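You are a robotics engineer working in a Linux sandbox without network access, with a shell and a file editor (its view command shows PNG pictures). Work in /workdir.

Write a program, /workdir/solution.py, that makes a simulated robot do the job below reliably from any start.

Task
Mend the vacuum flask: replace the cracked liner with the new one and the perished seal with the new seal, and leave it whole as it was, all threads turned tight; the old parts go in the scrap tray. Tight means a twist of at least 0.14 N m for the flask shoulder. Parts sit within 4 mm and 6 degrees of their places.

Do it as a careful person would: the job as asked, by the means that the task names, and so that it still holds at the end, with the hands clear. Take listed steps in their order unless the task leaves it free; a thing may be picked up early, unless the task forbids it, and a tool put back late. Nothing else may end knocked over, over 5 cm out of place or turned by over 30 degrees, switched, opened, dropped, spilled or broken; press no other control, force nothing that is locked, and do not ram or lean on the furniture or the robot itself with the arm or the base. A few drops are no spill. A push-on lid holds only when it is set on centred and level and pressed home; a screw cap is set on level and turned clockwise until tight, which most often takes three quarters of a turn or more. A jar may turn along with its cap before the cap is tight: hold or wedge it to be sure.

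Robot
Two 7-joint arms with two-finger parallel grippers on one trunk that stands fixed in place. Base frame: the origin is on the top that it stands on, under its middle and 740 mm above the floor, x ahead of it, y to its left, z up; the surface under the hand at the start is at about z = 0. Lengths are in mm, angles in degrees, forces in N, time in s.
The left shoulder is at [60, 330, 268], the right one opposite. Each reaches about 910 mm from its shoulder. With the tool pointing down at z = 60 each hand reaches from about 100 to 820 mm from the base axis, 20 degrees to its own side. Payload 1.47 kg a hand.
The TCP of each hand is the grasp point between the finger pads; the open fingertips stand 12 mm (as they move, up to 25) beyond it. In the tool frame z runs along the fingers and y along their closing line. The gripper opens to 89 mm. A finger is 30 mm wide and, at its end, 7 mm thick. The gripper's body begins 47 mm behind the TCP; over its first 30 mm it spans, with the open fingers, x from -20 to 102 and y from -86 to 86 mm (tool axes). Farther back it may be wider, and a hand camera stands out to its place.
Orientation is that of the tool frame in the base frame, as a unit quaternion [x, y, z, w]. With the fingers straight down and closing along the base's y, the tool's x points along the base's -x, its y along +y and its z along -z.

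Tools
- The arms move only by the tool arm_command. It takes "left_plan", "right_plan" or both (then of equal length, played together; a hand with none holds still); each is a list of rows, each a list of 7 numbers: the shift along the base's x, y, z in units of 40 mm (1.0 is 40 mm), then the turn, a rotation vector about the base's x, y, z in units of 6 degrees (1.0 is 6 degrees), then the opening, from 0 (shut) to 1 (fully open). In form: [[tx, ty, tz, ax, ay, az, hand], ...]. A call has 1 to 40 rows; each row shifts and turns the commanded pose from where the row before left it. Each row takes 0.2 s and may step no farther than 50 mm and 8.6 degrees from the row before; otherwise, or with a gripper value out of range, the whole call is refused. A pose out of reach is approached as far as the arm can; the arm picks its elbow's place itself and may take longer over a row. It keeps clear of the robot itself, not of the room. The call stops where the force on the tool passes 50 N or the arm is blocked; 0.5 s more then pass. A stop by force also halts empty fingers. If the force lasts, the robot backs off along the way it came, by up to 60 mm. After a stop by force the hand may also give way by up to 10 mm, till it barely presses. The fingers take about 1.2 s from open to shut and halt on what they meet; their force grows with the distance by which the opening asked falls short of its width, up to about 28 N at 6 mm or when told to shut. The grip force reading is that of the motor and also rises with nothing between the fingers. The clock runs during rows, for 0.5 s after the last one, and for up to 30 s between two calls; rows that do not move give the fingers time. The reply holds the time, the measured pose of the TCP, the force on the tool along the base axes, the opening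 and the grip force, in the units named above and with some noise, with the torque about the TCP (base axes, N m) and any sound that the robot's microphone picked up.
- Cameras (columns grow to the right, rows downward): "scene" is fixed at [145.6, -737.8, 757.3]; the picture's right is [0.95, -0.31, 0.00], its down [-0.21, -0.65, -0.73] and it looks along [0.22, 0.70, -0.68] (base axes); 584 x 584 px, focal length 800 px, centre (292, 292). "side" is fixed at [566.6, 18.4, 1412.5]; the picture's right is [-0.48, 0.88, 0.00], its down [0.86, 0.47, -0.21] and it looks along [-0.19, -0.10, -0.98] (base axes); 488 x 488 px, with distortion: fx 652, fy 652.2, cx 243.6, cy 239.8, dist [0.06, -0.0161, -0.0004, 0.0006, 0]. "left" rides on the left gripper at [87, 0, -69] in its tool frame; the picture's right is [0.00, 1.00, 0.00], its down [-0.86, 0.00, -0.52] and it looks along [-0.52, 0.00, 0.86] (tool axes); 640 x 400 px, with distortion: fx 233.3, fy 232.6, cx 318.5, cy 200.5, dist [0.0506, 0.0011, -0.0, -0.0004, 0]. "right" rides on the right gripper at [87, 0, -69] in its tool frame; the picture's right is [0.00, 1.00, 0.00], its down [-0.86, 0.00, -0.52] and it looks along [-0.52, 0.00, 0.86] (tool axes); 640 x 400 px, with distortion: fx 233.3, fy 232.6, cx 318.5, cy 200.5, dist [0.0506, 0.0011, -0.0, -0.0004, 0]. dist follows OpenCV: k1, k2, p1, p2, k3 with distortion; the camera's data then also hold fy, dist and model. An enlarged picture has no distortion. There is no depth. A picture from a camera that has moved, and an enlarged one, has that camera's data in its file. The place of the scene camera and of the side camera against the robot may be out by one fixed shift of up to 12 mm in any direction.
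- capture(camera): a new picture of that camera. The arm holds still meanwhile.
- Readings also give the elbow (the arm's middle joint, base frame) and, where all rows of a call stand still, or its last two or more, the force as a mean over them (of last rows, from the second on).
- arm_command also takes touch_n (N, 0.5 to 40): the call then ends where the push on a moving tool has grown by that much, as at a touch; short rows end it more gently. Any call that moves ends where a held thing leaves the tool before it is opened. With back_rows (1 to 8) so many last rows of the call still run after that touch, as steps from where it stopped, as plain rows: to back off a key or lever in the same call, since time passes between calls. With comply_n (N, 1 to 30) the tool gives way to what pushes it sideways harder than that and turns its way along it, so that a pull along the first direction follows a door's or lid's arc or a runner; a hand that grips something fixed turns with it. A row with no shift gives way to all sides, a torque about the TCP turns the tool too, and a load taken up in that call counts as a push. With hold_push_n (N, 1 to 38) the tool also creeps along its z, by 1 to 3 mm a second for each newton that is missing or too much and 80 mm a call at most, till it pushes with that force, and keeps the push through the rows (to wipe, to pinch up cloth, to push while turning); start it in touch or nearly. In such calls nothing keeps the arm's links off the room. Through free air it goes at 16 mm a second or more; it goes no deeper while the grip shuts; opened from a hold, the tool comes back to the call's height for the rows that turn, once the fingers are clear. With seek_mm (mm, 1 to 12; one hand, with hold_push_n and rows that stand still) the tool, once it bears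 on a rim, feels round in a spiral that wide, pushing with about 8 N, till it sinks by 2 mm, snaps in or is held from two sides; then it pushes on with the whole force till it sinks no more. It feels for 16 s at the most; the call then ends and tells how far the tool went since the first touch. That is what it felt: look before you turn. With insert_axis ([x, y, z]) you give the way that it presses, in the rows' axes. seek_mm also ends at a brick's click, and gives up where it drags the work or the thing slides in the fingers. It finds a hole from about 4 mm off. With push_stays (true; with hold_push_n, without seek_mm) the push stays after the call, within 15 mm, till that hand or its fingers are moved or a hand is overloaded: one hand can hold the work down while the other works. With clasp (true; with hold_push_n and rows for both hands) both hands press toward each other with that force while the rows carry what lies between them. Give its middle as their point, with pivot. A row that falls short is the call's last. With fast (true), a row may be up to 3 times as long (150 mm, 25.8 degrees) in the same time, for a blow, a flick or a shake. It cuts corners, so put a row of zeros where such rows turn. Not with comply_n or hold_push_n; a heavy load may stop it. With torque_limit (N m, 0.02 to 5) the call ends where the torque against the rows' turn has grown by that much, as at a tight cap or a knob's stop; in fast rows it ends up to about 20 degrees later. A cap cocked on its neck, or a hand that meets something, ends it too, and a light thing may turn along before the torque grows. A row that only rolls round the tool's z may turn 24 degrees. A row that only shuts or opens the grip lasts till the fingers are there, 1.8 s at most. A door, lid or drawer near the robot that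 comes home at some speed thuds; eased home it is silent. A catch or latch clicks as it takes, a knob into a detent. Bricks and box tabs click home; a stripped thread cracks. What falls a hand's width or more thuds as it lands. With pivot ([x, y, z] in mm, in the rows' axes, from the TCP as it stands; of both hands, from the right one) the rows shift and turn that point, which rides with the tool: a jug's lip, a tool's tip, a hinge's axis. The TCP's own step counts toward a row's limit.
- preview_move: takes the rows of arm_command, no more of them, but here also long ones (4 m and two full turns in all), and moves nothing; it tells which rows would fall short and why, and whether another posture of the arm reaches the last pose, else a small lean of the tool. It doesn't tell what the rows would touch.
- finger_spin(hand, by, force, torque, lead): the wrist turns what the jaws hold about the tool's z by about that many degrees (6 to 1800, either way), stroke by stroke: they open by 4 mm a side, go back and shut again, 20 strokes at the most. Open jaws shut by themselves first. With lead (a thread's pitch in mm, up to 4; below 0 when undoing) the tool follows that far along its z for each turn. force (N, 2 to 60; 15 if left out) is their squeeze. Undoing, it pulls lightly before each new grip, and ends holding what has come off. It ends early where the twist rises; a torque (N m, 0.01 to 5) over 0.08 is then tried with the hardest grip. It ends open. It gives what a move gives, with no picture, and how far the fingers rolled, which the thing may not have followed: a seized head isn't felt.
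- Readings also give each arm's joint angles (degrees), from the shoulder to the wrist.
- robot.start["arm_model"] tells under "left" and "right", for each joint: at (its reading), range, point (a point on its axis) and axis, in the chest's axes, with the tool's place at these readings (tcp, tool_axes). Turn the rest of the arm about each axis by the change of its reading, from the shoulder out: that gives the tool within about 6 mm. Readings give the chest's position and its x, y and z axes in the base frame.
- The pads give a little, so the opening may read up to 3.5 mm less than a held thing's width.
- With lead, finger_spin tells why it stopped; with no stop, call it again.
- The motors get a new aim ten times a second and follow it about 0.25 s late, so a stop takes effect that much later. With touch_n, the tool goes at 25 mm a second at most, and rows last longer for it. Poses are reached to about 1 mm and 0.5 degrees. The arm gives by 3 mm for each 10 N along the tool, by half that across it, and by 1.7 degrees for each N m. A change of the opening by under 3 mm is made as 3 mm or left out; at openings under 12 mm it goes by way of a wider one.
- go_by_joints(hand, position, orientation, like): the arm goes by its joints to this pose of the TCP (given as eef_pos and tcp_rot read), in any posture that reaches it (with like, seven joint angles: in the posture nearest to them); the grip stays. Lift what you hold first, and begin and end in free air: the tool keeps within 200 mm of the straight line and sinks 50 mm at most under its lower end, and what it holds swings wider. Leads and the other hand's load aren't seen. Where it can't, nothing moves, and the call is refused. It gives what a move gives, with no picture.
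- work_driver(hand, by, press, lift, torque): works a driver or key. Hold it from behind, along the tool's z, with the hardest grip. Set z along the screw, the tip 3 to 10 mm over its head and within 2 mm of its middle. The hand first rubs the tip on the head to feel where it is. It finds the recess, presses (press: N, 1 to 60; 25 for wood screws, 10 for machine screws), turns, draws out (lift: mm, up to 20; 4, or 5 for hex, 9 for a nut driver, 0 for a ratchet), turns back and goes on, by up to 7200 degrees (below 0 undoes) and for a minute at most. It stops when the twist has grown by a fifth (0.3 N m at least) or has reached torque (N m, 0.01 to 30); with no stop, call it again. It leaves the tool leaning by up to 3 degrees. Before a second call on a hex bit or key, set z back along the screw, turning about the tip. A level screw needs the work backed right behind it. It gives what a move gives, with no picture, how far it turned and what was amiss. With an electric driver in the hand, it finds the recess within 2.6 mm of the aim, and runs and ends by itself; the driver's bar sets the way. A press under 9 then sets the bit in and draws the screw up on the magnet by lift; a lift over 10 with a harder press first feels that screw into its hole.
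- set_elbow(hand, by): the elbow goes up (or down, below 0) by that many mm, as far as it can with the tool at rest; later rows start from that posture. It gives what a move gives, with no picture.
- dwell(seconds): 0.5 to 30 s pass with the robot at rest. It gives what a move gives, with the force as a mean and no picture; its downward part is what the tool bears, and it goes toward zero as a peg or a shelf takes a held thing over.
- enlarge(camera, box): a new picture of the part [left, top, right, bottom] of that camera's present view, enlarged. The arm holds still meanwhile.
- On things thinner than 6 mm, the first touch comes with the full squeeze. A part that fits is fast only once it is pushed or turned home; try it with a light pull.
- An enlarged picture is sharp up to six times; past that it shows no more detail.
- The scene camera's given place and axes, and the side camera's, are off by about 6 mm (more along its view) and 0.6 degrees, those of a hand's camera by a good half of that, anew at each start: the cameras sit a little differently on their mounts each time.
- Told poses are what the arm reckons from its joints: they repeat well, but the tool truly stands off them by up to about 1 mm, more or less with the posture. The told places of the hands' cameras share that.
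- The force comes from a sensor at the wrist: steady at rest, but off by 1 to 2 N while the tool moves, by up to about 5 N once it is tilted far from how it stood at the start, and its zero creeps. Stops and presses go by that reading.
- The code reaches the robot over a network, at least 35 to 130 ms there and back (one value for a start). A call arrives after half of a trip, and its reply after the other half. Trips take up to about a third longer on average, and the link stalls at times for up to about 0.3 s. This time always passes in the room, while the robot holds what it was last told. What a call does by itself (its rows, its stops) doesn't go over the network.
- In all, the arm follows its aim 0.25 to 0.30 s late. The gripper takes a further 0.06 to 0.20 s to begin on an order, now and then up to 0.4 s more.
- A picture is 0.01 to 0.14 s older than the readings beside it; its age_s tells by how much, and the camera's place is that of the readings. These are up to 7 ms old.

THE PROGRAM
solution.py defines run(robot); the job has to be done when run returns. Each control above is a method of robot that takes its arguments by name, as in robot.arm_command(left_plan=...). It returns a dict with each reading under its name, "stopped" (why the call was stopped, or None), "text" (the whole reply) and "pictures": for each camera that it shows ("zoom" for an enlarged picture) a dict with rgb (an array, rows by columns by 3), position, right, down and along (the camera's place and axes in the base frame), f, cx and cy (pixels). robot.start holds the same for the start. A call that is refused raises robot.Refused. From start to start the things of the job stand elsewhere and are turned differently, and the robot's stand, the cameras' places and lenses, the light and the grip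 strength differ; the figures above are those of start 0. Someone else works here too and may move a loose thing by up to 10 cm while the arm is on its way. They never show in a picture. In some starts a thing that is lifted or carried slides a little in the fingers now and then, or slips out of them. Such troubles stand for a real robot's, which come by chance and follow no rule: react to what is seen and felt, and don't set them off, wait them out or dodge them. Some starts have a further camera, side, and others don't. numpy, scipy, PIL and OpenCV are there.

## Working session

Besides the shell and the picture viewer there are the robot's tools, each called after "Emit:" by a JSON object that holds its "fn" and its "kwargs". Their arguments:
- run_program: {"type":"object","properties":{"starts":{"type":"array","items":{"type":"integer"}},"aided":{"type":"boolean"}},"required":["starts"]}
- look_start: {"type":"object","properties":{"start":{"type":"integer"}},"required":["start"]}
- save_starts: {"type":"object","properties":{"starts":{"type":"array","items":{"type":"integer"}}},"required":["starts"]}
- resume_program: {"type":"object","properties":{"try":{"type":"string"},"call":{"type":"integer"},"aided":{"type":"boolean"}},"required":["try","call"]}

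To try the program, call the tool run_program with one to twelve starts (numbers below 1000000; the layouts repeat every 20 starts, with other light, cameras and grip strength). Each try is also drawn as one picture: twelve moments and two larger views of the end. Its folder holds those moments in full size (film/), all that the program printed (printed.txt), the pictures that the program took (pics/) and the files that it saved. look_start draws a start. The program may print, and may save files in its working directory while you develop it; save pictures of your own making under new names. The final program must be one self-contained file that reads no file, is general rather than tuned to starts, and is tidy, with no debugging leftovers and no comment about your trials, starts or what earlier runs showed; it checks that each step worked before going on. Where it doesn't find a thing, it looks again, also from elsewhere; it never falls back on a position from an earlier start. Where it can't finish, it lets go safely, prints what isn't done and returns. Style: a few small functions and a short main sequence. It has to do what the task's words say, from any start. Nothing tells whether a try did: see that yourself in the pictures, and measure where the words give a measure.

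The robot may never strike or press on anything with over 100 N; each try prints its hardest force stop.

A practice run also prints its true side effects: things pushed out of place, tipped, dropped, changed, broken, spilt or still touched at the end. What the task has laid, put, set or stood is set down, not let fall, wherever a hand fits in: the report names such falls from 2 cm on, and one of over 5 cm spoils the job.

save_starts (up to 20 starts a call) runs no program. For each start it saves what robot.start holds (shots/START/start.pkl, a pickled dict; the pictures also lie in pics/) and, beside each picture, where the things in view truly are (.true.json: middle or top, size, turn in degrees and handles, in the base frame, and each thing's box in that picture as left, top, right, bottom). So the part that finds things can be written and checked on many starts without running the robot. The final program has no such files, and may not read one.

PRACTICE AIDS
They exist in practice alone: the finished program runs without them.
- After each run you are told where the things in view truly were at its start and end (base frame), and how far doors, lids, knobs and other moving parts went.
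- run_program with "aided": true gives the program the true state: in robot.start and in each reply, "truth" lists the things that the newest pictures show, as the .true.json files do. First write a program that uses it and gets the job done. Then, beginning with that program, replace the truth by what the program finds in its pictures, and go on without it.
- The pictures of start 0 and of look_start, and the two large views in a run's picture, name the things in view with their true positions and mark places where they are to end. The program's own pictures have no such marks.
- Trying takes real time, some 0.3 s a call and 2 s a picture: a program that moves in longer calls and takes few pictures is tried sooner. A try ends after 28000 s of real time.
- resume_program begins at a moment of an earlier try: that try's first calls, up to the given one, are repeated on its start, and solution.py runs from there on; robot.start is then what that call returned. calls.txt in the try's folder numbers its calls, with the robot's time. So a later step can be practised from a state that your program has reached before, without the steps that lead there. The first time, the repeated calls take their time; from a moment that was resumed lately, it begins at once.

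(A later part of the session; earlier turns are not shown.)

Emit:
{"fn": "run_program", "kwargs": {"starts": [0,2,3,4,5,6,7,8,9,10], "aided": true}}

```text
start 0: the program ran to its end; ended at 294 s after 213 calls; force stops 0; side effects: none; picture: runs/030_start0/film.png
truly, at the start (base frame, mm): flask body middle [357.0, -154.0, 68.0], turned -68.0 degrees; new liner middle [419.0, -347.0, 96.0], turned -122.0 degrees; new seal middle [169.0, -246.0, 6.0], turned 30.0 degrees; flask cover middle [348.0, -131.0, 207.0], turned -68.0 degrees; flask shoulder middle [348.0, -131.0, 166.0], turned -68.0 degrees; scrap tray top [383.0, 150.0, 4.0], turned 90.0 degrees; scrap tray middle [383.0, 150.0, 18.0], turned -90.0 degrees; flask leaflet middle [637.0, 69.0, 133.0], turned -84.0 degrees; liner carton middle [419.0, -347.0, 25.0], turned -122.0 degrees
truly, at the end (base frame, mm): flask body middle [371.0, -139.0, 68.0], turned -30.0 degrees; new liner middle [349.0, -126.0, 103.0], turned -84.0 degrees; new seal middle [169.0, -246.0, 6.0], turned 30.0 degrees; pouring ring middle [595.0, -258.0, 88.0], turned 158.0 degrees; cork stopper middle [595.0, -258.0, 84.0], turned 158.0 degrees; flask cover middle [194.0, -19.0, 36.0], turned -16.0 degrees; flask shoulder middle [595.0, -258.0, 43.0], turned 158.0 degrees; cracked liner middle [333.0, 138.0, 97.0], turned -8.0 degrees; perished seal middle [425.0, 135.0, 10.0], turned 82.0 degrees; scrap tray top [383.0, 150.0, 4.0], turned 90.0 degrees; liner carton middle [419.0, -347.0, 25.0], turned -122.0 degrees
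nd): the force on the tool changed by as much as was asked; the commanded pose now l
   seat new liner over by -1.2 F -1.9
 199  274.0 r 3  p=[348.1, -126.4, 187.7] h=35 F=[0.26, 0.2, -0.38] M=[-0.05, 0.04, 0.0] w=52.4 g=0.1 j=[100, -39, -57, 142, -36, 67, 30]
 200  275.6 r 5  p=[348.1, -126.3, 255.0] h=35 F=[0.2, 0.1, -0.2] M=[-0.01, 0.03, 0.0] w=52.4 g=0.1 j=[99, -41, -50, 134, -31, 78, 29]
 201 r capture put:new liner
      T new liner [349.0, -126.0, 103.0] yaw -84.0 tilt 0 [10.0, 195.0]
 202 r enlarge put:new liner
STEP fit_seal
 203  277.2 r 4  p=[347.4, -126.2, 360.2] h=35 F=[0.3, 0.1, -0.2] M=[-0.02, 0.04, -0.01] w=52.4 g=0.0 j=[100, -39, -44, 117, -26, 93, 27]
 204  280.0 r go_by_joints  p=[419.9, -329.7, 739.9] h=-0 F=[0.3, 0.7, -0.3] M=[-0.11, 0.06, -0.11] w=52.4 g=0.2 j=[0, -12, 0, 52, 0, 101, 0]
 205  281.7 l go_by_joints  p=[419.3, 329.7, 449.9] h=-0 F=[0.0, -0.1, -0.3] M=[0.02, 0.0, -0.01] w=88.8 g=0.0 j=[1, -18, -1, 99, 0, 99, 0]
 206  287.1 l 24  p=[348.4, -125.5, 254.2] h=173 F=[0.0, 0.1, -0.2] M=[-0.02, 0.0, -0.02] w=88.8 g=0.1 j=[39, 14, 21, 97, -5, 71, -126]
 207  288.1 l 2  p=[348.5, -125.2, 254.5] h=173 F=[0.0, 0.09, -0.13] M=[-0.02, 0.01, -0.01] w=88.8 g=0.0 j=[39, 13, 21, 97, -5, 71, -126]
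 208 l capture look:new liner
 209 l enlarge look:new liner
 210  290.3 l 7  p=[348.7, -125.5, 254.4] h=-58 F=[0.2, -0.3, -0.4] M=[0.04, 0.03, -0.01] w=88.8 g=0.1 j=[48, 13, 11, 97, -2, 71, 2]
 211 l capture look:new liner
 212 l enlarge look:new liner
 213  293.7 l 15  p=[196.4, -226.5, 237.9] h=-152 F=[0.1, -0.3, -0.2] M=[0.04, 0.02, 0.01] w=88.8 g=0.0 j=[53, 22, 28, 90, -11, 71, -69]
      NOTE ['left hand out of reach, approached as far as the arm can: row 13 (row 13: the arm would meet the other arm; short by 15.0 mm and 8.0 degrees)']
Not done: the left hand was stopped on its way: None
FINAL {'flask body': ([371.0, -139.0, 68.0], -30.0, 0), 'new liner': ([349.0, -126.0, 103.0], -84.0, 0), 'new seal': ([169.0, -246.0, 6.0], 30.0, 0), 'flask cover': ([194.0, -19.0, 36.0], -16.0, 0), 'flask shoulder': ([595.0, -258.0, 43.0], 158.0, 0), 'scrap tray': ([383.0, 150.0, 18.0], -90.0, 0), 'flask leaflet': ([637.0, 69.0, 133.0], -84.0, 0), 'liner carton': ([419.0, -347.0, 25.0], -122.0, 0), 'pouring ring': ([595.0, -258.0, 88.0], 158.0, 0), 'cork stopper': ([595.0, -258.0, 84.0], 158.0, 0), 'spares carton': ([683.0, -580.0, 60.0], -86.0, 0), 'cracked liner': ([333.0, 138.0, 97.0], -8.0, 0), 'perished seal': ([425.0, 135.0, 10.0], 82.0, 0)}
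REAL 298

start 2: the program ran to its end; ended at 152 s after 106 calls; force stops 1, the hardest at 50 N; side effects: scrap tray was pushed out of place; old liner is still touched; old seal is still touched; picture: runs/030_start2/film.png
truly, at the start (base frame, mm): flask body middle [181.0, 50.0, 68.0], turned -130.0 degrees; new liner middle [327.0, -299.0, 96.0], turned -99.0 degrees; new seal middle [323.0, 84.0, 6.0], turned 155.0 degrees; flask cover middle [198.0, 70.0, 207.0], turned -130.0 degrees; flask shoulder middle [198.0, 70.0, 166.0], turned -130.0 degrees; scrap tray top [283.0, 250.0, 4.0], turned 90.0 degrees; scrap tray middle [283.0, 250.0, 18.0], turned -90.0 degrees
truly, at the end (base frame, mm): flask body middle [377.0, 235.0, 78.0], turned 28.0 degrees; new liner middle [327.0, -299.0, 96.0], turned -99.0 degrees; new seal middle [324.0, 84.0, 6.0], turned 154.0 degrees; pouring ring middle [335.0, -154.0, 88.0], turned -177.0 degrees; cork stopper middle [333.0, -154.0, 84.0], turned -178.0 degrees; flask cover middle [199.0, -115.0, 36.0], turned -161.0 degrees; flask shoulder middle [334.0, -154.0, 43.0], turned -177.0 degrees; cracked liner middle [348.0, 228.0, 110.0], turned -21.0 degrees; perished seal middle [327.0, 240.0, 205.0], turned -12.0 degrees; scrap tray top [289.0, 323.0, 4.0], turned 106.0 degrees; scrap tray middle [289.0, 323.0, 18.0], turned -74.0 degrees; flask leaflet middle [518.0, 139.0, 133.0], turned -91.0 degrees
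] h=72 F=[-0.3, -0.2, 0.0] M=[0.02, -0.03, 0.01] w=63.6 g=0.1 j=[24, -8, 45, 130, 7, 56, -6]
  97  141.3 r 3  p=[198.0, 73.7, 188.7] h=72 F=[-0.32, -0.18, 0.02] M=[0.02, -0.05, 0.01] w=43.5 g=3.4 j=[24, -8, 45, 130, 7, 56, -6]
  98  143.1 r 6  p=[197.4, 73.8, 192.9] h=72 F=[-0.09, -0.24, -0.03] M=[0.03, -0.11, 0.0] w=42.8 g=2.5 j=[24, -9, 45, 130, 7, 56, -6]
   SEAL ask 41.7 w 42.8 g 2.5 F -0.03
  99  144.2 r 9  p=[198.2, 74.3, 208.0] h=71 F=[-0.4, -0.1, -0.2] M=[-0.01, -0.06, 0.01] w=42.3 g=0.8 j=[25, -10, 45, 128, 8, 59, -7] STOP stopped in row 4 (right hand): the held thing left the tool; the commanded pose is now the measured one
   SEAL up w 42.3 g 0.8 F -0.2
 100  146.3 r 3  p=[198.2, 74.6, 208.5] h=71 F=[-0.06, -0.32, 0.52] M=[0.0, -0.03, 0.0] w=36.0 g=18.1 j=[25, -10, 45, 128, 8, 59, -7]
 101 r capture peek
      T perished seal [197.0, 74.0, 201.0] yaw -107.0 tilt 0 [195.0, 207.0]
 102 r capture held:perished seal
 103 r enlarge held:perished seal
   HOLD perished seal off=[-1.  -1.  10.5] tilt=0 w=36.0 g=18.1 F=0.52
 104  147.8 r 3  p=[198.0, 73.6, 235.0] h=71 F=[-0.4, -0.4, -1.6] M=[0.05, -0.07, 0.0] w=36.0 g=18.2 j=[25, -12, 44, 125, 9, 64, -8]
 105  150.6 r 11  p=[328.5, 234.7, 234.8] h=155 F=[-0.4, -1.2, -1.2] M=[-0.18, 0.05, -0.01] w=36.0 g=18.7 j=[36, 39, 44, 71, -27, 81, -76]
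 106  151.9 r 8  p=[329.9, 239.4, 194.4] h=154 F=[0.0, -2.2, 1.5] M=[-0.27, 0.02, -0.02] w=36.4 g=16.0 j=[36, 40, 43, 76, -28, 74, -74] STOP stopped in row 4 (right hand): the force on the tool passed its limit at 50 N (the readings are from after the
      NOTE ['stops so far: 1, the hardest at 50 N']
Not done: the right hand was stopped on its way: stopped in row 4 (right hand): the force on the tool passed its limit at 50 N (the readings are from after the stop); the commanded pose is now the measured one
FINAL {'flask body': ([190.0, 49.0, 68.0], -107.0, 0), 'new liner': ([327.0, -299.0, 96.0], -99.0, 0), 'new seal': ([323.0, 84.0, 6.0], 155.0, 0), 'flask cover': ([199.0, -115.0, 36.0], -161.0, 0), 'flask shoulder': ([334.0, -154.0, 43.0], -177.0, 0), 'scrap tray': ([283.0, 250.0, 18.0], -90.0, 0), 'liner carton': ([327.0, -299.0, 25.0], -99.0, 0), 'flask leaflet': ([518.0, 139.0, 133.0], -91.0, 0), 'pouring ring': ([335.0, -154.0, 88.0], -177.0, 0), 'cork stopper': ([333.0, -154.0, 84.0], -178.0, 0), 'spares carton': ([583.0, -480.0, 60.0], -86.0, 0), 'cracked liner': ([197.0, 74.0, 103.0], -107.0, 0), 'perished seal': ([197.0, 74.0, 201.0], -107.0, 0)}
REAL 188

start 3: the program ran to its end; ended at 155 s after 109 calls; force stops 0; side effects: none; picture: runs/030_start3/film.png
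truly, at the start (base frame, mm): flask body middle [324.0, -156.0, 68.0], turned -90.0 degrees; new liner middle [389.0, -311.0, 96.0], turned -119.0 degrees; new seal middle [534.0, -229.0, 6.0], turned 177.0 degrees; flask cover middle [324.0, -131.0, 207.0], turned -90.0 degrees; flask shoulder middle [324.0, -131.0, 166.0], turned -90.0 degrees; scrap tray top [383.0, 150.0, 4.0], turned 90.0 degrees; liner carton middle [389.0, -311.0, 25.0], turned -119.0 degrees; flask leaflet middle [630.0, 102.0, 133.0], turned -94.0 degrees; scrap tray middle [383.0, 150.0, 18.0], turned -90.0 degrees
truly, at the end (base frame, mm): flask body middle [337.0, -150.0, 68.0], turned -66.0 degrees; new liner middle [389.0, -311.0, 96.0], turned -119.0 degrees; new seal middle [534.0, -229.0, 6.0], turned 177.0 degrees; pouring ring middle [156.0, 75.0, 88.0], turned -121.0 degrees; cork stopper middle [155.0, 74.0, 84.0], turned -120.0 degrees; flask cover middle [146.0, -70.0, 36.0], turned -86.0 degrees; flask shoulder middle [156.0, 76.0, 43.0], turned -121.0 degrees; scrap tray top [383.0, 150.0, 4.0], turned 90.0 degrees; scrap tray middle [383.0, 150.0, 18.0], turned -90.0 degrees; flask leaflet middle [630.0, 102.0, 133.0], turned -94.0 degrees; liner carton middle [389.0, -311.0, 25.0], turned -119.0 degrees
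ished seal
  93 r enlarge look:perished seal
  94  137.0 r 2  p=[326.5, -126.7, 230.2] h=37 F=[0.3, 0.0, 0.0] M=[-0.01, 0.06, -0.01] w=64.4 g=0.0 j=[49, -27, -10, 142, -5, 65, 5]
  95 r capture peek
  96  139.6 r 10 {'touch_n': 3.0} p=[326.1, -126.9, 188.4] h=37 F=[0.4, 0.1, 0.2] M=[-0.01, 0.06, 0.0] w=64.4 g=0.0 j=[48, -24, -10, 147, -5, 57, 5]
  97  141.2 r 3  p=[326.1, -126.9, 188.5] h=37 F=[0.39, 0.06, 0.23] M=[-0.02, 0.07, 0.0] w=42.4 g=1.9 j=[48, -24, -10, 147, -5, 57, 5]
  98  142.9 r 6  p=[326.5, -127.0, 192.1] h=37 F=[0.27, 0.03, 0.05] M=[-0.01, 0.05, 0.0] w=42.4 g=1.5 j=[48, -24, -10, 146, -5, 58, 5]
   SEAL ask 41.7 w 42.4 g 1.5 F -0.15000000000000002
  99  145.3 r 9  p=[326.2, -126.8, 222.4] h=37 F=[0.3, 0.0, 0.07] M=[0.0, 0.06, -0.01] w=41.6 g=0.0 j=[48, -27, -10, 143, -5, 63, 5]
   SEAL up w 41.6 g 0.0 F -0.13
 100  147.6 r 3  p=[326.2, -126.8, 222.2] h=37 F=[0.34, -0.01, 0.05] M=[0.0, 0.06, -0.01] w=31.6 g=1.7 j=[48, -27, -10, 143, -5, 63, 5]
 101 r capture peek
      T perished seal [326.0, -127.0, 201.0] yaw -68.0 tilt 0 [195.0, 207.0]
 102 r capture held:perished seal
 103 r enlarge held:perished seal
   HOLD perished seal off=[-0.3 -0.  24.2] tilt=0 w=31.6 g=1.7 F=0.05
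 104  149.3 r 2  p=[326.1, -126.7, 234.1] h=37 F=[0.2, 0.1, 0.1] M=[-0.01, 0.05, -0.01] w=34.0 g=0.0 j=[48, -27, -9, 141, -5, 65, 5]
 105  152.9 r 15  p=[427.6, 135.5, 234.7] h=152 F=[0.4, -0.1, 0.3] M=[0.02, 0.05, -0.01] w=34.0 g=0.1 j=[57, 24, -7, 84, 3, 72, -102]
 106  155.0 r 8  p=[427.1, 134.9, 49.7] h=151 F=[0.3, -0.1, 0.2] M=[0.01, 0.04, 0.0] w=34.0 g=0.0 j=[57, 36, -6, 97, 5, 47, -103]
 107 r capture held:perished seal
      T perished seal [326.0, -127.0, 192.0] yaw -66.0 tilt 0 [186.0, 198.0]
 108 r enlarge held:perished seal
   HOLD perished seal off=[ -36.9 -278.5 -138.8] tilt=0 w=34.0 g=0.0 F=0.2
 109 r capture peek
Not done: the perished seal was lost
FINAL {'flask body': ([337.0, -150.0, 68.0], -66.0, 0), 'new liner': ([389.0, -311.0, 96.0], -119.0, 0), 'new seal': ([534.0, -229.0, 6.0], 177.0, 0), 'flask cover': ([146.0, -70.0, 36.0], -86.0, 0), 'flask shoulder': ([156.0, 76.0, 43.0], -121.0, 0), 'liner carton': ([389.0, -311.0, 25.0], -119.0, 0), 'flask leaflet': ([630.0, 102.0, 133.0], -94.0, 0), 'scrap tray': ([383.0, 150.0, 18.0], -90.0, 0), 'pouring ring': ([156.0, 75.0, 88.0], -121.0, 0), 'cork stopper': ([155.0, 74.0, 84.0], -120.0, 0), 'cracked liner': ([326.0, -127.0, 103.0], -66.0, 0), 'perished seal': ([326.0, -127.0, 192.0], -66.0, 0)}
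REAL 181

start 4: the program ran to its end; ended at 153 s after 106 calls; force stops 1, the hardest at 50 N; side effects: scrap tray was pushed out of place; old seal is still touched; picture: runs/030_start4/film.png
truly, at the start (base frame, mm): flask body middle [282.0, 94.0, 68.0], turned -149.0 degrees; new liner middle [475.0, -156.0, 96.0], turned -82.0 degrees; new seal middle [188.0, -211.0, 6.0], turned -66.0 degrees; flask cover middle [304.0, 108.0, 207.0], turned -149.0 degrees; flask shoulder middle [304.0, 108.0, 166.0], turned -149.0 degrees; scrap tray top [333.0, 300.0, 4.0], turned 90.0 degrees; scrap tray middle [333.0, 300.0, 18.0], turned -90.0 degrees; flask leaflet middle [587.0, 203.0, 133.0], turned -93.0 degrees; liner carton middle [475.0, -156.0, 25.0], turned -82.0 degrees
truly, at the end (base frame, mm): flask body middle [430.0, 266.0, 81.0], turned -8.0 degrees; new liner middle [475.0, -156.0, 96.0], turned -82.0 degrees; new seal middle [188.0, -211.0, 6.0], turned -66.0 degrees; pouring ring middle [170.0, -23.0, 88.0], turned 171.0 degrees; cork stopper middle [168.0, -24.0, 84.0], turned 170.0 degrees; flask cover middle [305.0, -80.0, 36.0], turned -174.0 degrees; flask shoulder middle [170.0, -23.0, 43.0], turned 171.0 degrees; cracked liner middle [397.0, 275.0, 110.0], turned -29.0 degrees; perished seal middle [389.0, 283.0, 200.0], turned -9.0 degrees; scrap tray top [328.0, 366.0, 4.0], turned 106.0 degrees; scrap tray middle [328.0, 366.0, 18.0], turned -74.0 degrees; flask leaflet middle [587.0, 203.0, 133.0], turned -93.0 degrees
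] h=61 F=[-0.5, 0.1, 0.1] M=[-0.03, -0.06, 0.0] w=64.0 g=0.1 j=[-61, -18, 117, 112, 18, 60, -14]
  97  139.6 r 3  p=[305.4, 112.1, 188.2] h=61 F=[-0.57, 0.18, 0.07] M=[-0.03, -0.08, 0.01] w=44.0 g=4.0 j=[-61, -18, 117, 112, 18, 60, -14]
  98  142.0 r 6  p=[305.5, 111.9, 192.4] h=61 F=[-0.44, 0.26, -0.07] M=[-0.06, -0.06, 0.0] w=43.6 g=4.8 j=[-61, -18, 117, 112, 18, 61, -14]
   SEAL ask 41.7 w 43.6 g 4.8 F -0.17
  99  142.9 r 9  p=[305.7, 111.3, 204.6] h=61 F=[-0.6, 0.2, -0.2] M=[-0.03, -0.08, 0.0] w=42.0 g=0.5 j=[-60, -16, 116, 111, 17, 62, -13] STOP stopped in row 3 (right hand): the held thing left the tool; the commanded pose is now the measured one
   SEAL up w 42.0 g 0.5 F -0.30000000000000004
 100  145.1 r 3  p=[305.1, 112.1, 205.3] h=61 F=[-0.76, 0.26, 0.58] M=[0.09, 0.08, 0.03] w=36.0 g=16.1 j=[-60, -16, 115, 111, 17, 62, -13]
 101 r capture peek
      T perished seal [302.0, 107.0, 200.0] yaw -108.0 tilt 16 [187.0, 212.0]
 102 r capture held:perished seal
 103 r enlarge held:perished seal
   HOLD perished seal off=[-5.6  0.6 15.3] tilt=16 w=36.0 g=16.1 F=0.58
 104  146.8 r 4  p=[305.8, 110.7, 235.0] h=61 F=[-0.5, 0.2, -2.1] M=[-0.03, -0.07, 0.0] w=36.0 g=16.0 j=[-58, -15, 113, 108, 14, 67, -11]
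 105  151.1 r 12  p=[377.7, 283.7, 235.1] h=152 F=[-0.2, -0.3, -1.6] M=[-0.12, -0.06, 0.0] w=36.0 g=15.8 j=[-109, -65, 129, 21, 46, 100, -98]
 106  152.6 r 8  p=[381.5, 285.9, 193.2] h=153 F=[-0.4, -1.0, 0.1] M=[0.03, -0.12, 0.0] w=42.0 g=23.2 j=[-101, -58, 137, 45, 35, 86, -102] STOP stopped in row 5 (right hand): the force on the tool passed its limit at 50 N (the readings are from after the
      NOTE ['stops so far: 1, the hardest at 50 N']
Not done: the right hand was stopped on its way: stopped in row 5 (right hand): the force on the tool passed its limit at 50 N (the readings are from after the stop); the commanded pose is now the measured one
FINAL {'flask body': ([293.0, 90.0, 68.0], -120.0, 0), 'new liner': ([475.0, -156.0, 96.0], -82.0, 0), 'new seal': ([188.0, -211.0, 6.0], -66.0, 0), 'flask cover': ([305.0, -80.0, 36.0], -174.0, 0), 'flask shoulder': ([170.0, -23.0, 43.0], 171.0, 0), 'scrap tray': ([333.0, 300.0, 18.0], -90.0, 0), 'flask leaflet': ([587.0, 203.0, 133.0], -93.0, 0), 'liner carton': ([475.0, -156.0, 25.0], -82.0, 0), 'pouring ring': ([170.0, -23.0, 88.0], 171.0, 0), 'cork stopper': ([168.0, -24.0, 84.0], 170.0, 0), 'cracked liner': ([306.0, 113.0, 103.0], -121.0, 0), 'perished seal': ([303.0, 107.0, 200.0], -108.0, 16)}
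REAL 193

start 5: the program ran to its end; ended at 173 s after 123 calls; force stops 0; side effects: old seal was dropped, not set down; picture: runs/030_start5/film.png
truly, at the start (base frame, mm): flask body middle [118.0, -40.0, 68.0], turned -96.0 degrees; new liner middle [255.0, -245.0, 96.0], turned -117.0 degrees; new seal middle [370.0, -31.0, 6.0], turned -67.0 degrees; flask cover middle [121.0, -15.0, 207.0], turned -96.0 degrees; flask shoulder middle [121.0, -15.0, 166.0], turned -96.0 degrees; scrap tray top [283.0, 250.0, 4.0], turned 90.0 degrees; scrap tray middle [283.0, 250.0, 18.0], turned -90.0 degrees; flask leaflet middle [543.0, 111.0, 133.0], turned -95.0 degrees
truly, at the end (base frame, mm): flask body middle [123.0, -39.0, 68.0], turned -89.0 degrees; new liner middle [255.0, -245.0, 96.0], turned -117.0 degrees; new seal middle [370.0, -31.0, 6.0], turned -67.0 degrees; pouring ring middle [456.0, -215.0, 88.0], turned -95.0 degrees; cork stopper middle [455.0, -216.0, 84.0], turned -95.0 degrees; flask cover middle [285.0, 70.0, 36.0], turned 5.0 degrees; flask shoulder middle [456.0, -215.0, 43.0], turned -95.0 degrees; cracked liner middle [122.0, -14.0, 103.0], turned -89.0 degrees; scrap tray top [283.0, 250.0, 4.0], turned 90.0 degrees; scrap tray middle [283.0, 250.0, 18.0], turned -90.0 degrees; flask leaflet middle [543.0, 111.0, 133.0], turned -95.0 degrees
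] h=-41 F=[0.0, 0.0, 0.2] M=[0.01, 0.0, 0.0] w=64.1 g=0.0 j=[22, -45, 46, 142, 32, 75, 90]
 109 r capture peek
 110  156.1 r 10 {'touch_n': 3.0} p=[121.7, -14.1, 188.5] h=-41 F=[0.2, 0.1, 0.4] M=[-0.01, 0.01, 0.01] w=64.1 g=0.0 j=[22, -43, 51, 147, 35, 68, 90]
 111  157.7 r 3  p=[121.7, -14.1, 188.3] h=-41 F=[0.17, 0.04, 0.2] M=[0.02, 0.01, 0.01] w=42.3 g=1.6 j=[22, -43, 51, 147, 35, 68, 90]
 112  159.6 r 6  p=[121.7, -14.5, 192.7] h=-41 F=[-0.05, 0.17, 0.0] M=[-0.02, 0.01, -0.01] w=42.3 g=1.1 j=[22, -44, 50, 146, 34, 69, 90]
   SEAL ask 41.7 w 42.3 g 1.1 F -0.4
 113  162.0 r 9  p=[121.8, -14.8, 222.3] h=-41 F=[-0.22, -0.02, -0.08] M=[0.02, -0.03, -0.01] w=42.3 g=0.5 j=[22, -45, 47, 143, 32, 74, 90]
   SEAL up w 42.3 g 0.5 F -0.48000000000000004
 114  164.0 r 3  p=[121.8, -14.8, 222.1] h=-41 F=[-0.2, 0.02, -0.02] M=[0.03, -0.03, -0.02] w=35.1 g=1.1 j=[22, -45, 47, 143, 32, 74, 90]
 115 r capture peek
      T perished seal [122.0, -15.0, 201.0] yaw -87.0 tilt 1 [194.0, 207.0]
 116 r capture held:perished seal
 117 r enlarge held:perished seal
   HOLD perished seal off=[ 0.3  0.  25.1] tilt=1 w=35.1 g=1.1 F=-0.02
 118  165.2 r 2  p=[121.9, -14.3, 234.4] h=-41 F=[0.2, 0.1, 0.1] M=[-0.01, 0.03, -0.01] w=34.8 g=1.1 j=[22, -45, 46, 141, 32, 76, 90]
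 119  170.8 r 25  p=[328.6, 235.4, 234.1] h=155 F=[0.0, 0.0, 0.1] M=[0.01, -0.01, -0.02] w=34.5 g=0.0 j=[34, 41, 50, 71, -30, 81, -74]
      NOTE ['heard: thud']
 120  173.0 r 8  p=[328.2, 234.7, 49.6] h=155 F=[0.2, 0.2, 0.1] M=[-0.02, 0.01, -0.01] w=34.5 g=0.0 j=[33, 52, 44, 85, -39, 59, -68]
 121 r capture held:perished seal
      T perished seal [148.0, 127.0, 6.0] yaw 107.0 tilt 180 [0.0, 12.0]
 122 r enlarge held:perished seal
   HOLD perished seal off=[ 116.8 -174.3   47.2] tilt=180 w=34.5 g=0.0 F=0.1
 123 r capture peek
Not done: the perished seal was lost
FINAL {'flask body': ([123.0, -39.0, 68.0], -89.0, 0), 'new liner': ([255.0, -245.0, 96.0], -117.0, 0), 'new seal': ([370.0, -31.0, 6.0], -67.0, 0), 'flask cover': ([285.0, 70.0, 36.0], 5.0, 0), 'flask shoulder': ([456.0, -215.0, 43.0], -95.0, 0), 'scrap tray': ([283.0, 250.0, 18.0], -90.0, 0), 'flask leaflet': ([543.0, 111.0, 133.0], -95.0, 0), 'liner carton': ([255.0, -245.0, 25.0], -117.0, 0), 'pouring ring': ([456.0, -215.0, 88.0], -95.0, 0), 'cork stopper': ([455.0, -216.0, 84.0], -95.0, 0), 'spares carton': ([583.0, -480.0, 60.0], -86.0, 0), 'cracked liner': ([122.0, -14.0, 103.0], -89.0, 0), 'perished seal': ([148.0, 127.0, 6.0], 107.0, 180)}
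REAL 195

start 6: the program ran to its end; ended at 436 s after 324 calls; force stops 0; side effects: none; picture: runs/030_start6/film.png
truly, at the start (base frame, mm): flask body middle [232.0, 93.0, 68.0], turned -106.0 degrees; new liner middle [332.0, -186.0, 96.0], turned -92.0 degrees; new seal middle [325.0, -58.0, 6.0], turned 18.0 degrees; flask cover middle [239.0, 117.0, 207.0], turned -106.0 degrees; flask shoulder middle [239.0, 117.0, 166.0], turned -106.0 degrees; scrap tray top [333.0, 350.0, 4.0], turned 90.0 degrees
truly, at the end (base frame, mm): flask body middle [234.0, 100.0, 68.0], turned -108.0 degrees; new liner middle [243.0, 125.0, 103.0], turned -77.0 degrees; new seal middle [242.0, 125.0, 192.0], turned 15.0 degrees; flask cover middle [242.0, 125.0, 207.0], turned -125.0 degrees; flask shoulder middle [242.0, 124.0, 166.0], turned -70.0 degrees; cracked liner middle [283.0, 338.0, 97.0], turned -32.0 degrees; perished seal middle [377.0, 335.0, 10.0], turned -92.0 degrees; scrap tray top [333.0, 350.0, 4.0], turned 90.0 degrees
 tilt: [12.3, 60.6]']
 313  424.0 r 7  p=[242.3, 124.4, 297.1] h=68 F=[-0.4, 0.5, -0.3] M=[-0.08, -0.07, 0.0] w=57.6 g=27.6 j=[23, 2, 46, 104, -2, 74, 1]
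      NOTE ['head pan, tilt: [12.3, 60.6]']
 314  425.0 r 2  p=[242.0, 124.5, 294.6] h=68 F=[-0.3, 0.5, -0.3] M=[-0.06, -0.05, 0.0] w=57.6 g=27.8 j=[23, 2, 46, 104, -2, 74, 1]
      NOTE ['head pan, tilt: [12.3, 60.6]']
 315 r capture held:flask cover
      T flask cover [242.0, 125.0, 284.0] yaw -125.0 tilt 0 [248.0, 321.0]
 316 r enlarge held:flask cover
   HOLD flask cover off=[ 0.5 -0.2 -0.4] tilt=0 w=57.6 g=27.8 F=-0.3
 317  428.9 r 16 {'touch_n': 2.5} p=[242.1, 124.3, 224.3] h=68 F=[-0.9, 0.5, -0.3] M=[-0.07, -0.13, 0.0] w=57.6 g=27.2 j=[24, 5, 46, 113, -4, 63, 3]
      NOTE ['head pan, tilt: [12.3, 60.6]']
 318  430.7 r 10 {'touch_n': 2.5} p=[242.1, 124.4, 217.7] h=68 F=[-0.9, 0.4, 0.5] M=[-0.04, -0.1, 0.0] w=57.6 g=27.6 j=[24, 6, 46, 114, -4, 62, 4] STOP stopped in row 6 (right hand): the force on the tool changed by as much as was asked; the commanded pose now l
      NOTE ['head pan, tilt: [12.3, 60.6]']
   seat flask cover over by -0.3 F 0.5
 319  432.3 r 3  p=[242.1, 124.4, 217.7] h=68 F=[-0.66, 0.39, 0.07] M=[-0.04, -0.09, 0.0] w=74.8 g=0.0 j=[24, 6, 46, 114, -4, 62, 4]
      NOTE ['head pan, tilt: [12.3, 60.6]']
 320  434.1 r 6  p=[241.8, 124.0, 303.5] h=68 F=[-0.8, 0.5, 0.0] M=[-0.06, -0.12, -0.01] w=74.8 g=0.1 j=[23, 2, 46, 103, -1, 75, 1]
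      NOTE ['head pan, tilt: [12.3, 60.6]']
 321 r capture put:flask cover
      T flask cover [242.0, 125.0, 207.0] yaw -125.0 tilt 0 [171.0, 243.0]
 322 r enlarge put:flask cover
STEP finish
 323  435.6 r 4  p=[242.0, 123.9, 399.5] h=68 F=[-0.7, 0.4, -0.1] M=[-0.05, -0.11, -0.01] w=74.8 g=0.1 j=[25, 5, 46, 84, -4, 92, 3]
      NOTE ['head pan, tilt: [12.3, 60.6]']
 324 r capture put:flask cover
FINAL {'flask body': ([234.0, 100.0, 68.0], -108.0, 0), 'new liner': ([243.0, 125.0, 103.0], -77.0, 0), 'new seal': ([242.0, 125.0, 192.0], 15.0, 0), 'flask cover': ([242.0, 125.0, 207.0], -125.0, 0), 'flask shoulder': ([242.0, 124.0, 166.0], -70.0, 0), 'liner carton': ([332.0, -186.0, 25.0], -92.0, 0), 'scrap tray': ([333.0, 350.0, 18.0], -90.0, 0), 'flask leaflet': ([598.0, 313.0, 133.0], -98.0, 0), 'pouring ring': ([242.0, 124.0, 211.0], -70.0, 0), 'cork stopper': ([243.0, 125.0, 207.0], -55.0, 0), 'spares carton': ([633.0, -380.0, 60.0], -86.0, 0), 'cracked liner': ([283.0, 338.0, 97.0], -32.0, 0), 'perished seal': ([377.0, 335.0, 10.0], -92.0, 0)}
REAL 457

start 7: the program ran to its end; ended at 416 s after 297 calls; force stops 0; side effects: none; picture: runs/030_start7/film.png
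truly, at the start (base frame, mm): flask body middle [258.0, -64.0, 68.0], turned -69.0 degrees; new liner middle [497.0, -381.0, 96.0], turned -103.0 degrees; new seal middle [424.0, -229.0, 6.0], turned 75.0 degrees; flask cover middle [249.0, -40.0, 207.0], turned -69.0 degrees; flask shoulder middle [249.0, -40.0, 166.0], turned -69.0 degrees; scrap tray top [383.0, 150.0, 4.0], turned 90.0 degrees; scrap tray middle [383.0, 150.0, 18.0], turned -90.0 degrees; flask leaflet middle [634.0, -16.0, 133.0], turned -83.0 degrees
truly, at the end (base frame, mm): flask body middle [266.0, -53.0, 68.0], turned -51.0 degrees; new liner middle [249.0, -34.0, 103.0], turned -47.0 degrees; new seal middle [249.0, -34.0, 192.0], turned 158.0 degrees; flask cover middle [249.0, -34.0, 207.0], turned -62.0 degrees; flask shoulder middle [250.0, -34.0, 166.0], turned -15.0 degrees; cracked liner middle [333.0, 138.0, 97.0], turned -43.0 degrees; perished seal middle [426.0, 134.0, 10.0], turned 47.0 degrees; scrap tray top [383.0, 150.0, 4.0], turned 90.0 degrees
-7]
 283  401.7 r 7  p=[293.3, -231.0, 61.3] h=35 F=[-0.1, 0.14, -0.6] M=[-0.02, -0.01, -0.01] w=57.6 g=27.6 j=[32, -24, -11, 172, -8, 32, -6]
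 284 r capture held:flask cover
      T flask cover [293.0, -232.0, 51.0] yaw -89.0 tilt 0 [15.0, 87.0]
 285 r enlarge held:flask cover
   HOLD flask cover off=[-0.8  0.6 -0.7] tilt=0 w=57.6 g=27.6 F=-0.6
 286  404.4 r 9  p=[293.6, -230.8, 297.4] h=35 F=[0.0, 0.3, -0.6] M=[-0.04, 0.01, -0.01] w=57.6 g=27.0 j=[33, -46, -7, 143, -5, 83, -6]
 287  406.5 r 7  p=[249.5, -32.9, 297.3] h=57 F=[0.1, 0.3, -0.6] M=[-0.03, 0.02, -0.01] w=57.6 g=27.0 j=[47, -25, 9, 130, 4, 75, -4]
 288  407.6 r 2  p=[250.2, -34.1, 294.1] h=57 F=[0.1, 0.1, -0.3] M=[0.0, 0.02, -0.01] w=57.6 g=27.7 j=[47, -25, 9, 130, 4, 75, -4]
 289 r capture held:flask cover
      T flask cover [250.0, -35.0, 284.0] yaw -66.0 tilt 0 [248.0, 320.0]
 290 r enlarge held:flask cover
   HOLD flask cover off=[-0.9  0.3 -0.9] tilt=0 w=57.6 g=27.7 F=-0.3
 291  410.7 r 16 {'touch_n': 2.5} p=[250.1, -33.6, 253.1] h=57 F=[0.0, 0.8, 0.2] M=[-0.02, 0.02, 0.0] w=57.6 g=27.6 j=[47, -24, 9, 136, 4, 68, -4] STOP stopped in row 11 (right hand): the force on the tool changed by as much as was asked; the commanded pose now 
   seat flask cover over by 35.1 F 0.2
 292  412.4 r 3  p=[250.1, -33.6, 253.1] h=57 F=[0.0, 0.4, -0.12] M=[-0.04, 0.01, 0.0] w=74.8 g=0.1 j=[47, -24, 9, 136, 4, 68, -4]
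 293  413.9 r 4  p=[250.2, -34.6, 303.0] h=57 F=[-0.1, 0.4, -0.2] M=[-0.04, -0.01, -0.01] w=74.8 g=0.1 j=[46, -26, 9, 129, 4, 76, -4]
 294 r capture put:flask cover
      T flask cover [249.0, -34.0, 207.0] yaw -62.0 tilt 0 [171.0, 243.0]
 295 r enlarge put:flask cover
STEP finish
 296  415.6 r 4  p=[249.9, -34.1, 400.0] h=57 F=[0.0, 0.3, -0.4] M=[-0.03, 0.01, -0.01] w=74.8 g=0.1 j=[45, -23, 9, 111, 4, 92, -4]
 297 r capture put:flask cover
FINAL {'flask body': ([266.0, -53.0, 68.0], -51.0, 0), 'new liner': ([249.0, -34.0, 103.0], -47.0, 0), 'new seal': ([249.0, -34.0, 192.0], 158.0, 0), 'flask cover': ([249.0, -34.0, 207.0], -62.0, 0), 'flask shoulder': ([250.0, -34.0, 166.0], -15.0, 0), 'scrap tray': ([383.0, 150.0, 18.0], -90.0, 0), 'flask leaflet': ([634.0, -16.0, 133.0], -83.0, 0), 'liner carton': ([497.0, -381.0, 25.0], -103.0, 0), 'pouring ring': ([250.0, -33.0, 211.0], -15.0, 0), 'cork stopper': ([248.0, -33.0, 207.0], 0.0, 0), 'cracked liner': ([333.0, 138.0, 97.0], -43.0, 0), 'perished seal': ([426.0, 134.0, 10.0], 47.0, 0), 'spares carton': ([683.0, -580.0, 60.0], -86.0, 0)}
REAL 442

start 8: the program ran to its end; ended at 172 s after 124 calls; force stops 0; side effects: old seal was dropped, not set down; picture: runs/030_start8/film.png
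truly, at the start (base frame, mm): flask body middle [356.0, 4.0, 68.0], turned -145.0 degrees; new liner middle [368.0, -280.0, 96.0], turned -68.0 degrees; new seal middle [426.0, -170.0, 6.0], turned -54.0 degrees; flask cover middle [377.0, 18.0, 207.0], turned -145.0 degrees; flask shoulder middle [377.0, 18.0, 166.0], turned -145.0 degrees; scrap tray top [383.0, 250.0, 4.0], turned 90.0 degrees; scrap tray middle [383.0, 250.0, 18.0], turned -90.0 degrees
truly, at the end (base frame, mm): flask body middle [365.0, -1.0, 68.0], turned -125.0 degrees; new liner middle [368.0, -280.0, 96.0], turned -68.0 degrees; new seal middle [426.0, -170.0, 6.0], turned -54.0 degrees; pouring ring middle [265.0, -135.0, 88.0], turned 103.0 degrees; cork stopper middle [264.0, -136.0, 84.0], turned 103.0 degrees; flask cover middle [190.0, 20.0, 36.0], turned -133.0 degrees; flask shoulder middle [265.0, -134.0, 43.0], turned 103.0 degrees; cracked liner middle [378.0, 19.0, 103.0], turned -126.0 degrees; perished seal middle [388.0, 148.0, 6.0], turned 6.0 degrees; scrap tray top [383.0, 250.0, 4.0], turned 90.0 degrees; scrap tray middle [383.0, 250.0, 18.0], turned -90.0 degrees; flask leaflet middle [642.0, 92.0, 133.0], turned -89.0 degrees
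.02] w=43.2 g=7.3 j=[-9, 6, 58, 120, -6, 57, 4]
      NOTE ['head pan, tilt: [-0.5, 62.0]']
 113  160.2 r 6  p=[378.9, 18.9, 192.4] h=48 F=[-0.37, 0.0, -0.82] M=[0.02, -0.02, -0.02] w=41.5 g=0.4 j=[-9, 5, 58, 120, -5, 58, 4] STOP stopped in row 5 (right hand): the held thing left the tool; the commanded pose is now the measured one
      NOTE ['head pan, tilt: [-0.5, 62.0]']
   SEAL ask 41.400000000000006 w 41.5 g 0.4 F -0.6199999999999999
 114  162.6 r 9  p=[378.7, 18.7, 222.6] h=48 F=[-0.36, -0.05, -0.34] M=[0.02, -0.05, -0.01] w=41.5 g=0.1 j=[-10, 2, 58, 117, -2, 63, 1]
      NOTE ['head pan, tilt: [-0.5, 62.0]']
   SEAL up w 41.5 g 0.1 F -0.14
 115  164.8 r 3  p=[378.8, 18.7, 222.5] h=48 F=[-0.3, -0.09, -0.22] M=[0.02, -0.04, -0.01] w=33.6 g=1.6 j=[-10, 2, 58, 117, -2, 62, 1]
      NOTE ['head pan, tilt: [-0.5, 62.0]']
 116 r capture peek
      T perished seal [379.0, 18.0, 201.0] yaw -123.0 tilt 0 [195.0, 207.0]
 117 r capture held:perished seal
 118 r enlarge held:perished seal
   HOLD perished seal off=[-0.3  0.6 24.5] tilt=0 w=33.6 g=1.6 F=-0.22
 119  166.1 r 3  p=[378.7, 18.5, 235.3] h=48 F=[-0.2, -0.1, -0.3] M=[0.02, -0.03, -0.02] w=33.6 g=1.4 j=[-10, 0, 58, 115, 0, 64, 0]
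      NOTE ['head pan, tilt: [-0.5, 62.0]']
 120  169.3 r 13  p=[427.7, 235.0, 234.7] h=147 F=[-0.6, 0.1, -0.5] M=[-0.02, -0.09, -0.02] w=32.4 g=0.0 j=[37, 56, 53, 44, -41, 93, -76]
      NOTE ['head pan, tilt: [-0.5, 62.0]', 'heard: thud']
 121  171.5 r 8  p=[427.6, 235.2, 50.3] h=147 F=[-0.4, 0.0, -0.3] M=[0.0, -0.07, -0.02] w=32.4 g=0.0 j=[30, 64, 50, 66, -47, 70, -69]
      NOTE ['head pan, tilt: [-0.5, 62.0]']
 122 r capture held:perished seal
      T perished seal [388.0, 148.0, 6.0] yaw 6.0 tilt 0 [0.0, 12.0]
 123 r enlarge held:perished seal
   HOLD perished seal off=[-15.  -94.6  47.3] tilt=0 w=32.4 g=0.0 F=-0.3
 124 r capture peek
Not done: the perished seal was lost
FINAL {'flask body': ([365.0, -1.0, 68.0], -125.0, 0), 'new liner': ([368.0, -280.0, 96.0], -68.0, 0), 'new seal': ([426.0, -170.0, 6.0], -54.0, 0), 'flask cover': ([190.0, 20.0, 36.0], -133.0, 0), 'flask shoulder': ([265.0, -134.0, 43.0], 103.0, 0), 'scrap tray': ([383.0, 250.0, 18.0], -90.0, 0), 'liner carton': ([368.0, -280.0, 25.0], -68.0, 0), 'flask leaflet': ([642.0, 92.0, 133.0], -89.0, 0), 'pouring ring': ([265.0, -135.0, 88.0], 103.0, 0), 'cork stopper': ([264.0, -136.0, 84.0], 103.0, 0), 'cracked liner': ([378.0, 19.0, 103.0], -126.0, 0), 'perished seal': ([388.0, 148.0, 6.0], 6.0, 0)}
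REAL 198

start 9: the program ran to its end; ended at 418 s after 299 calls; force stops 0; side effects: none; picture: runs/030_start9/film.png
truly, at the start (base frame, mm): flask body middle [431.0, 71.0, 68.0], turned -90.0 degrees; new liner middle [518.0, -179.0, 96.0], turned -114.0 degrees; new seal middle [406.0, -49.0, 6.0], turned 46.0 degrees; flask cover middle [431.0, 96.0, 207.0], turned -90.0 degrees; flask shoulder middle [431.0, 96.0, 166.0], turned -90.0 degrees; scrap tray top [383.0, 350.0, 4.0], turned 90.0 degrees; liner carton middle [518.0, -179.0, 25.0], turned -114.0 degrees
truly, at the end (base frame, mm): flask body middle [436.0, 72.0, 68.0], turned -88.0 degrees; new liner middle [434.0, 96.0, 103.0], turned 9.0 degrees; new seal middle [435.0, 96.0, 192.0], turned -113.0 degrees; pouring ring middle [435.0, 97.0, 211.0], turned -57.0 degrees; cork stopper middle [434.0, 96.0, 207.0], turned -48.0 degrees; flask cover middle [435.0, 97.0, 207.0], turned -93.0 degrees; flask shoulder middle [435.0, 97.0, 166.0], turned -57.0 degrees; cracked liner middle [334.0, 338.0, 97.0], turned 74.0 degrees; perished seal middle [428.0, 335.0, 10.0], turned 16.0 degrees; scrap tray top [383.0, 350.0, 4.0], turned 90.0 degrees; flask leaflet middle [632.0, 182.0, 133.0], turned -90.0 degrees
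 36, 23]
 285  402.6 r 7  p=[244.8, 95.9, 62.5] h=57 F=[-0.04, 0.55, 0.17] M=[-0.09, 0.02, 0.01] w=58.4 g=27.1 j=[34, 17, 33, 129, -15, 38, 21]
 286 r capture held:flask cover
      T flask cover [244.0, 96.0, 52.0] yaw 167.0 tilt 0 [15.0, 88.0]
 287 r enlarge held:flask cover
   HOLD flask cover off=[-0.4 -0.7  0.5] tilt=0 w=58.4 g=27.1 F=0.17
 288  405.3 r 9  p=[244.6, 96.1, 298.9] h=57 F=[0.0, 0.7, 0.1] M=[-0.11, 0.0, 0.01] w=58.4 g=27.2 j=[29, -4, 36, 108, 2, 74, 8]
 289  408.7 r 14  p=[434.4, 98.1, 298.1] h=159 F=[-0.1, 0.7, 0.4] M=[-0.13, -0.03, 0.01] w=58.4 g=27.6 j=[22, 21, 35, 82, -12, 81, -102]
 290  409.7 r 2  p=[434.3, 97.6, 295.5] h=159 F=[-0.1, 0.8, 0.6] M=[-0.13, -0.03, 0.01] w=58.4 g=27.0 j=[22, 21, 35, 82, -12, 80, -102]
 291 r capture held:flask cover
      T flask cover [435.0, 98.0, 284.0] yaw -91.0 tilt 0 [248.0, 321.0]
 292 r enlarge held:flask cover
   HOLD flask cover off=[-0.5  0.6  0.5] tilt=0 w=58.4 g=27.0 F=0.6
 293  412.6 r 16 {'touch_n': 2.5} p=[435.0, 97.7, 253.9] h=159 F=[0.0, 0.6, 1.4] M=[-0.17, 0.09, 0.01] w=58.4 g=26.7 j=[21, 22, 34, 88, -12, 74, -102] STOP stopped in row 11 (right hand): the force on the tool changed by as much as was asked; the commanded pose now 
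   seat flask cover over by 35.9 F 1.4
 294  414.3 r 3  p=[435.0, 97.7, 253.9] h=159 F=[0.37, 0.76, 0.95] M=[-0.16, 0.06, 0.0] w=75.6 g=0.0 j=[21, 22, 34, 88, -12, 74, -102]
 295  415.8 r 4  p=[434.4, 97.8, 303.0] h=159 F=[0.1, 0.7, 0.7] M=[-0.12, 0.01, 0.01] w=75.6 g=0.1 j=[22, 21, 35, 81, -12, 82, -102]
 296 r capture put:flask cover
      T flask cover [435.0, 97.0, 207.0] yaw -93.0 tilt 0 [171.0, 243.0]
 297 r enlarge put:flask cover
STEP finish
 298  417.4 r 4  p=[434.4, 97.6, 400.5] h=159 F=[0.0, 0.9, 1.1] M=[-0.15, -0.01, 0.01] w=75.6 g=0.0 j=[28, 27, 34, 56, -15, 101, -102]
 299 r capture put:flask cover
FINAL {'flask body': ([436.0, 72.0, 68.0], -88.0, 0), 'new liner': ([434.0, 96.0, 103.0], 9.0, 0), 'new seal': ([435.0, 96.0, 192.0], -113.0, 0), 'flask cover': ([435.0, 97.0, 207.0], -93.0, 0), 'flask shoulder': ([435.0, 97.0, 166.0], -57.0, 0), 'liner carton': ([518.0, -179.0, 25.0], -114.0, 0), 'flask leaflet': ([632.0, 182.0, 133.0], -90.0, 0), 'scrap tray': ([383.0, 350.0, 18.0], -90.0, 0), 'pouring ring': ([435.0, 97.0, 211.0], -57.0, 0), 'cork stopper': ([434.0, 96.0, 207.0], -48.0, 0), 'cracked liner': ([334.0, 338.0, 97.0], 74.0, 0), 'perished seal': ([428.0, 335.0, 10.0], 16.0, 0), 'spares carton': ([683.0, -380.0, 60.0], -86.0, 0)}
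REAL 432

start 10: the program ran to its end; ended at 122 s after 76 calls; force stops 0; side effects: flask shoulder is still touched; picture: runs/030_start10/film.png
truly, at the start (base frame, mm): flask body middle [315.0, 77.0, 68.0], turned -48.0 degrees; new liner middle [474.0, -163.0, 96.0], turned -120.0 degrees; new seal middle [476.0, 110.0, 6.0], turned -42.0 degrees; flask cover middle [298.0, 96.0, 207.0], turned -48.0 degrees; flask shoulder middle [298.0, 96.0, 166.0], turned -48.0 degrees; scrap tray top [383.0, 350.0, 4.0], turned 90.0 degrees; scrap tray middle [383.0, 350.0, 18.0], turned -90.0 degrees; liner carton middle [474.0, -163.0, 25.0], turned -120.0 degrees; flask leaflet middle [635.0, 298.0, 133.0], turned -85.0 degrees
truly, at the end (base frame, mm): flask body middle [323.0, 87.0, 68.0], turned -26.0 degrees; new liner middle [474.0, -163.0, 96.0], turned -120.0 degrees; new seal middle [476.0, 110.0, 6.0], turned -42.0 degrees; pouring ring middle [140.0, 154.0, 302.0], turned -123.0 degrees; cork stopper middle [139.0, 155.0, 298.0], turned -123.0 degrees; flask cover middle [301.0, -90.0, 36.0], turned -64.0 degrees; flask shoulder middle [140.0, 154.0, 257.0], turned -123.0 degrees; cracked liner middle [299.0, 98.0, 103.0], turned -26.0 degrees; perished seal middle [300.0, 99.0, 192.0], turned -26.0 degrees; scrap tray top [383.0, 350.0, 4.0], turned 90.0 degrees; scrap tray middle [383.0, 350.0, 18.0], turned -90.0 degrees
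-0.8, -0.8, 1.2] M=[-0.01, -0.03, -0.03] w=51.6 g=27.8 j=[29, 6, 33, 115, -4, 60, -94] STOP stopped in row 21 (right hand): the torque grew by the amount asked; the commanded pose is now the measured on
   UNSCREW 747.5100473366942 stopped in row 21 (right hand): the torque grew by the amount asked; the commanded pose is now the measured one
  69  112.4 r 8 {'hold_push_n': 1} p=[301.5, 98.6, 202.8] h=158 F=[-0.01, -1.26, 1.26] M=[-0.05, 0.01, 0.01] w=51.6 g=27.3 j=[29, 6, 33, 115, -4, 60, -95]
  70 r capture peek
      T flask body [324.0, 87.0, 68.0] yaw -26.0 tilt 0 [0.0, 135.0]
      T pouring ring [301.0, 99.0, 217.0] yaw -21.0 tilt 0 [207.0, 227.0]
      T cork stopper [301.0, 99.0, 213.0] yaw -21.0 tilt 0 [184.0, 242.0]
      T flask shoulder [301.0, 99.0, 172.0] yaw -21.0 tilt 0 [129.0, 215.0]
  71  114.5 r 6  p=[301.1, 98.7, 210.4] h=158 F=[-0.11, 0.13, -0.4] M=[-0.05, -0.04, 0.0] w=51.6 g=27.6 j=[29, 6, 33, 114, -4, 61, -95]
  72 r capture held:flask shoulder
      T pouring ring [300.0, 99.0, 225.0] yaw -21.0 tilt 0 [215.0, 235.0]
      T cork stopper [300.0, 98.0, 221.0] yaw -21.0 tilt 0 [192.0, 250.0]
      T flask shoulder [300.0, 99.0, 180.0] yaw -21.0 tilt 0 [136.0, 223.0]
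  73 r enlarge held:flask shoulder
   HOLD flask shoulder off=[ 0.2  0.2 -1.6] tilt=0 w=51.6 g=27.6 F=-0.4
  74  117.2 r 9  p=[301.2, 98.6, 280.9] h=158 F=[-0.2, 0.12, -0.67] M=[-0.03, -0.03, 0.0] w=51.6 g=27.8 j=[28, 3, 33, 106, -2, 72, -96]
   spot [120. 160.] room 115.43396380615195 71.58910531638176
  75  118.4 r 3  p=[301.2, 98.6, 287.9] h=158 F=[0.0, 0.3, -1.1] M=[-0.05, -0.01, 0.0] w=51.6 g=27.7 j=[28, 3, 33, 104, -2, 73, -96]
  76  121.7 r 15  p=[139.6, 153.3, 287.6] h=56 F=[-0.3, -0.1, -0.8] M=[0.02, -0.05, 0.0] w=51.6 g=27.5 j=[41, 3, 41, 104, -2, 74, 26]
      NOTE ['right hand out of reach, approached as far as the arm can: row 13 (row 13: the arm would meet the other arm; short by 8.0 mm and 5.0 degrees)']
Not done: the right hand was stopped on its way: None
FINAL {'flask body': ([323.0, 87.0, 68.0], -26.0, 0), 'new liner': ([474.0, -163.0, 96.0], -120.0, 0), 'new seal': ([476.0, 110.0, 6.0], -42.0, 0), 'flask cover': ([301.0, -90.0, 36.0], -64.0, 0), 'flask shoulder': ([301.0, 99.0, 180.0], -21.0, 0), 'scrap tray': ([383.0, 350.0, 18.0], -90.0, 0), 'liner carton': ([474.0, -163.0, 25.0], -120.0, 0), 'flask leaflet': ([635.0, 298.0, 133.0], -85.0, 0), 'pouring ring': ([300.0, 99.0, 225.0], -21.0, 0), 'cork stopper': ([300.0, 98.0, 221.0], -21.0, 0)}
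REAL 144
```

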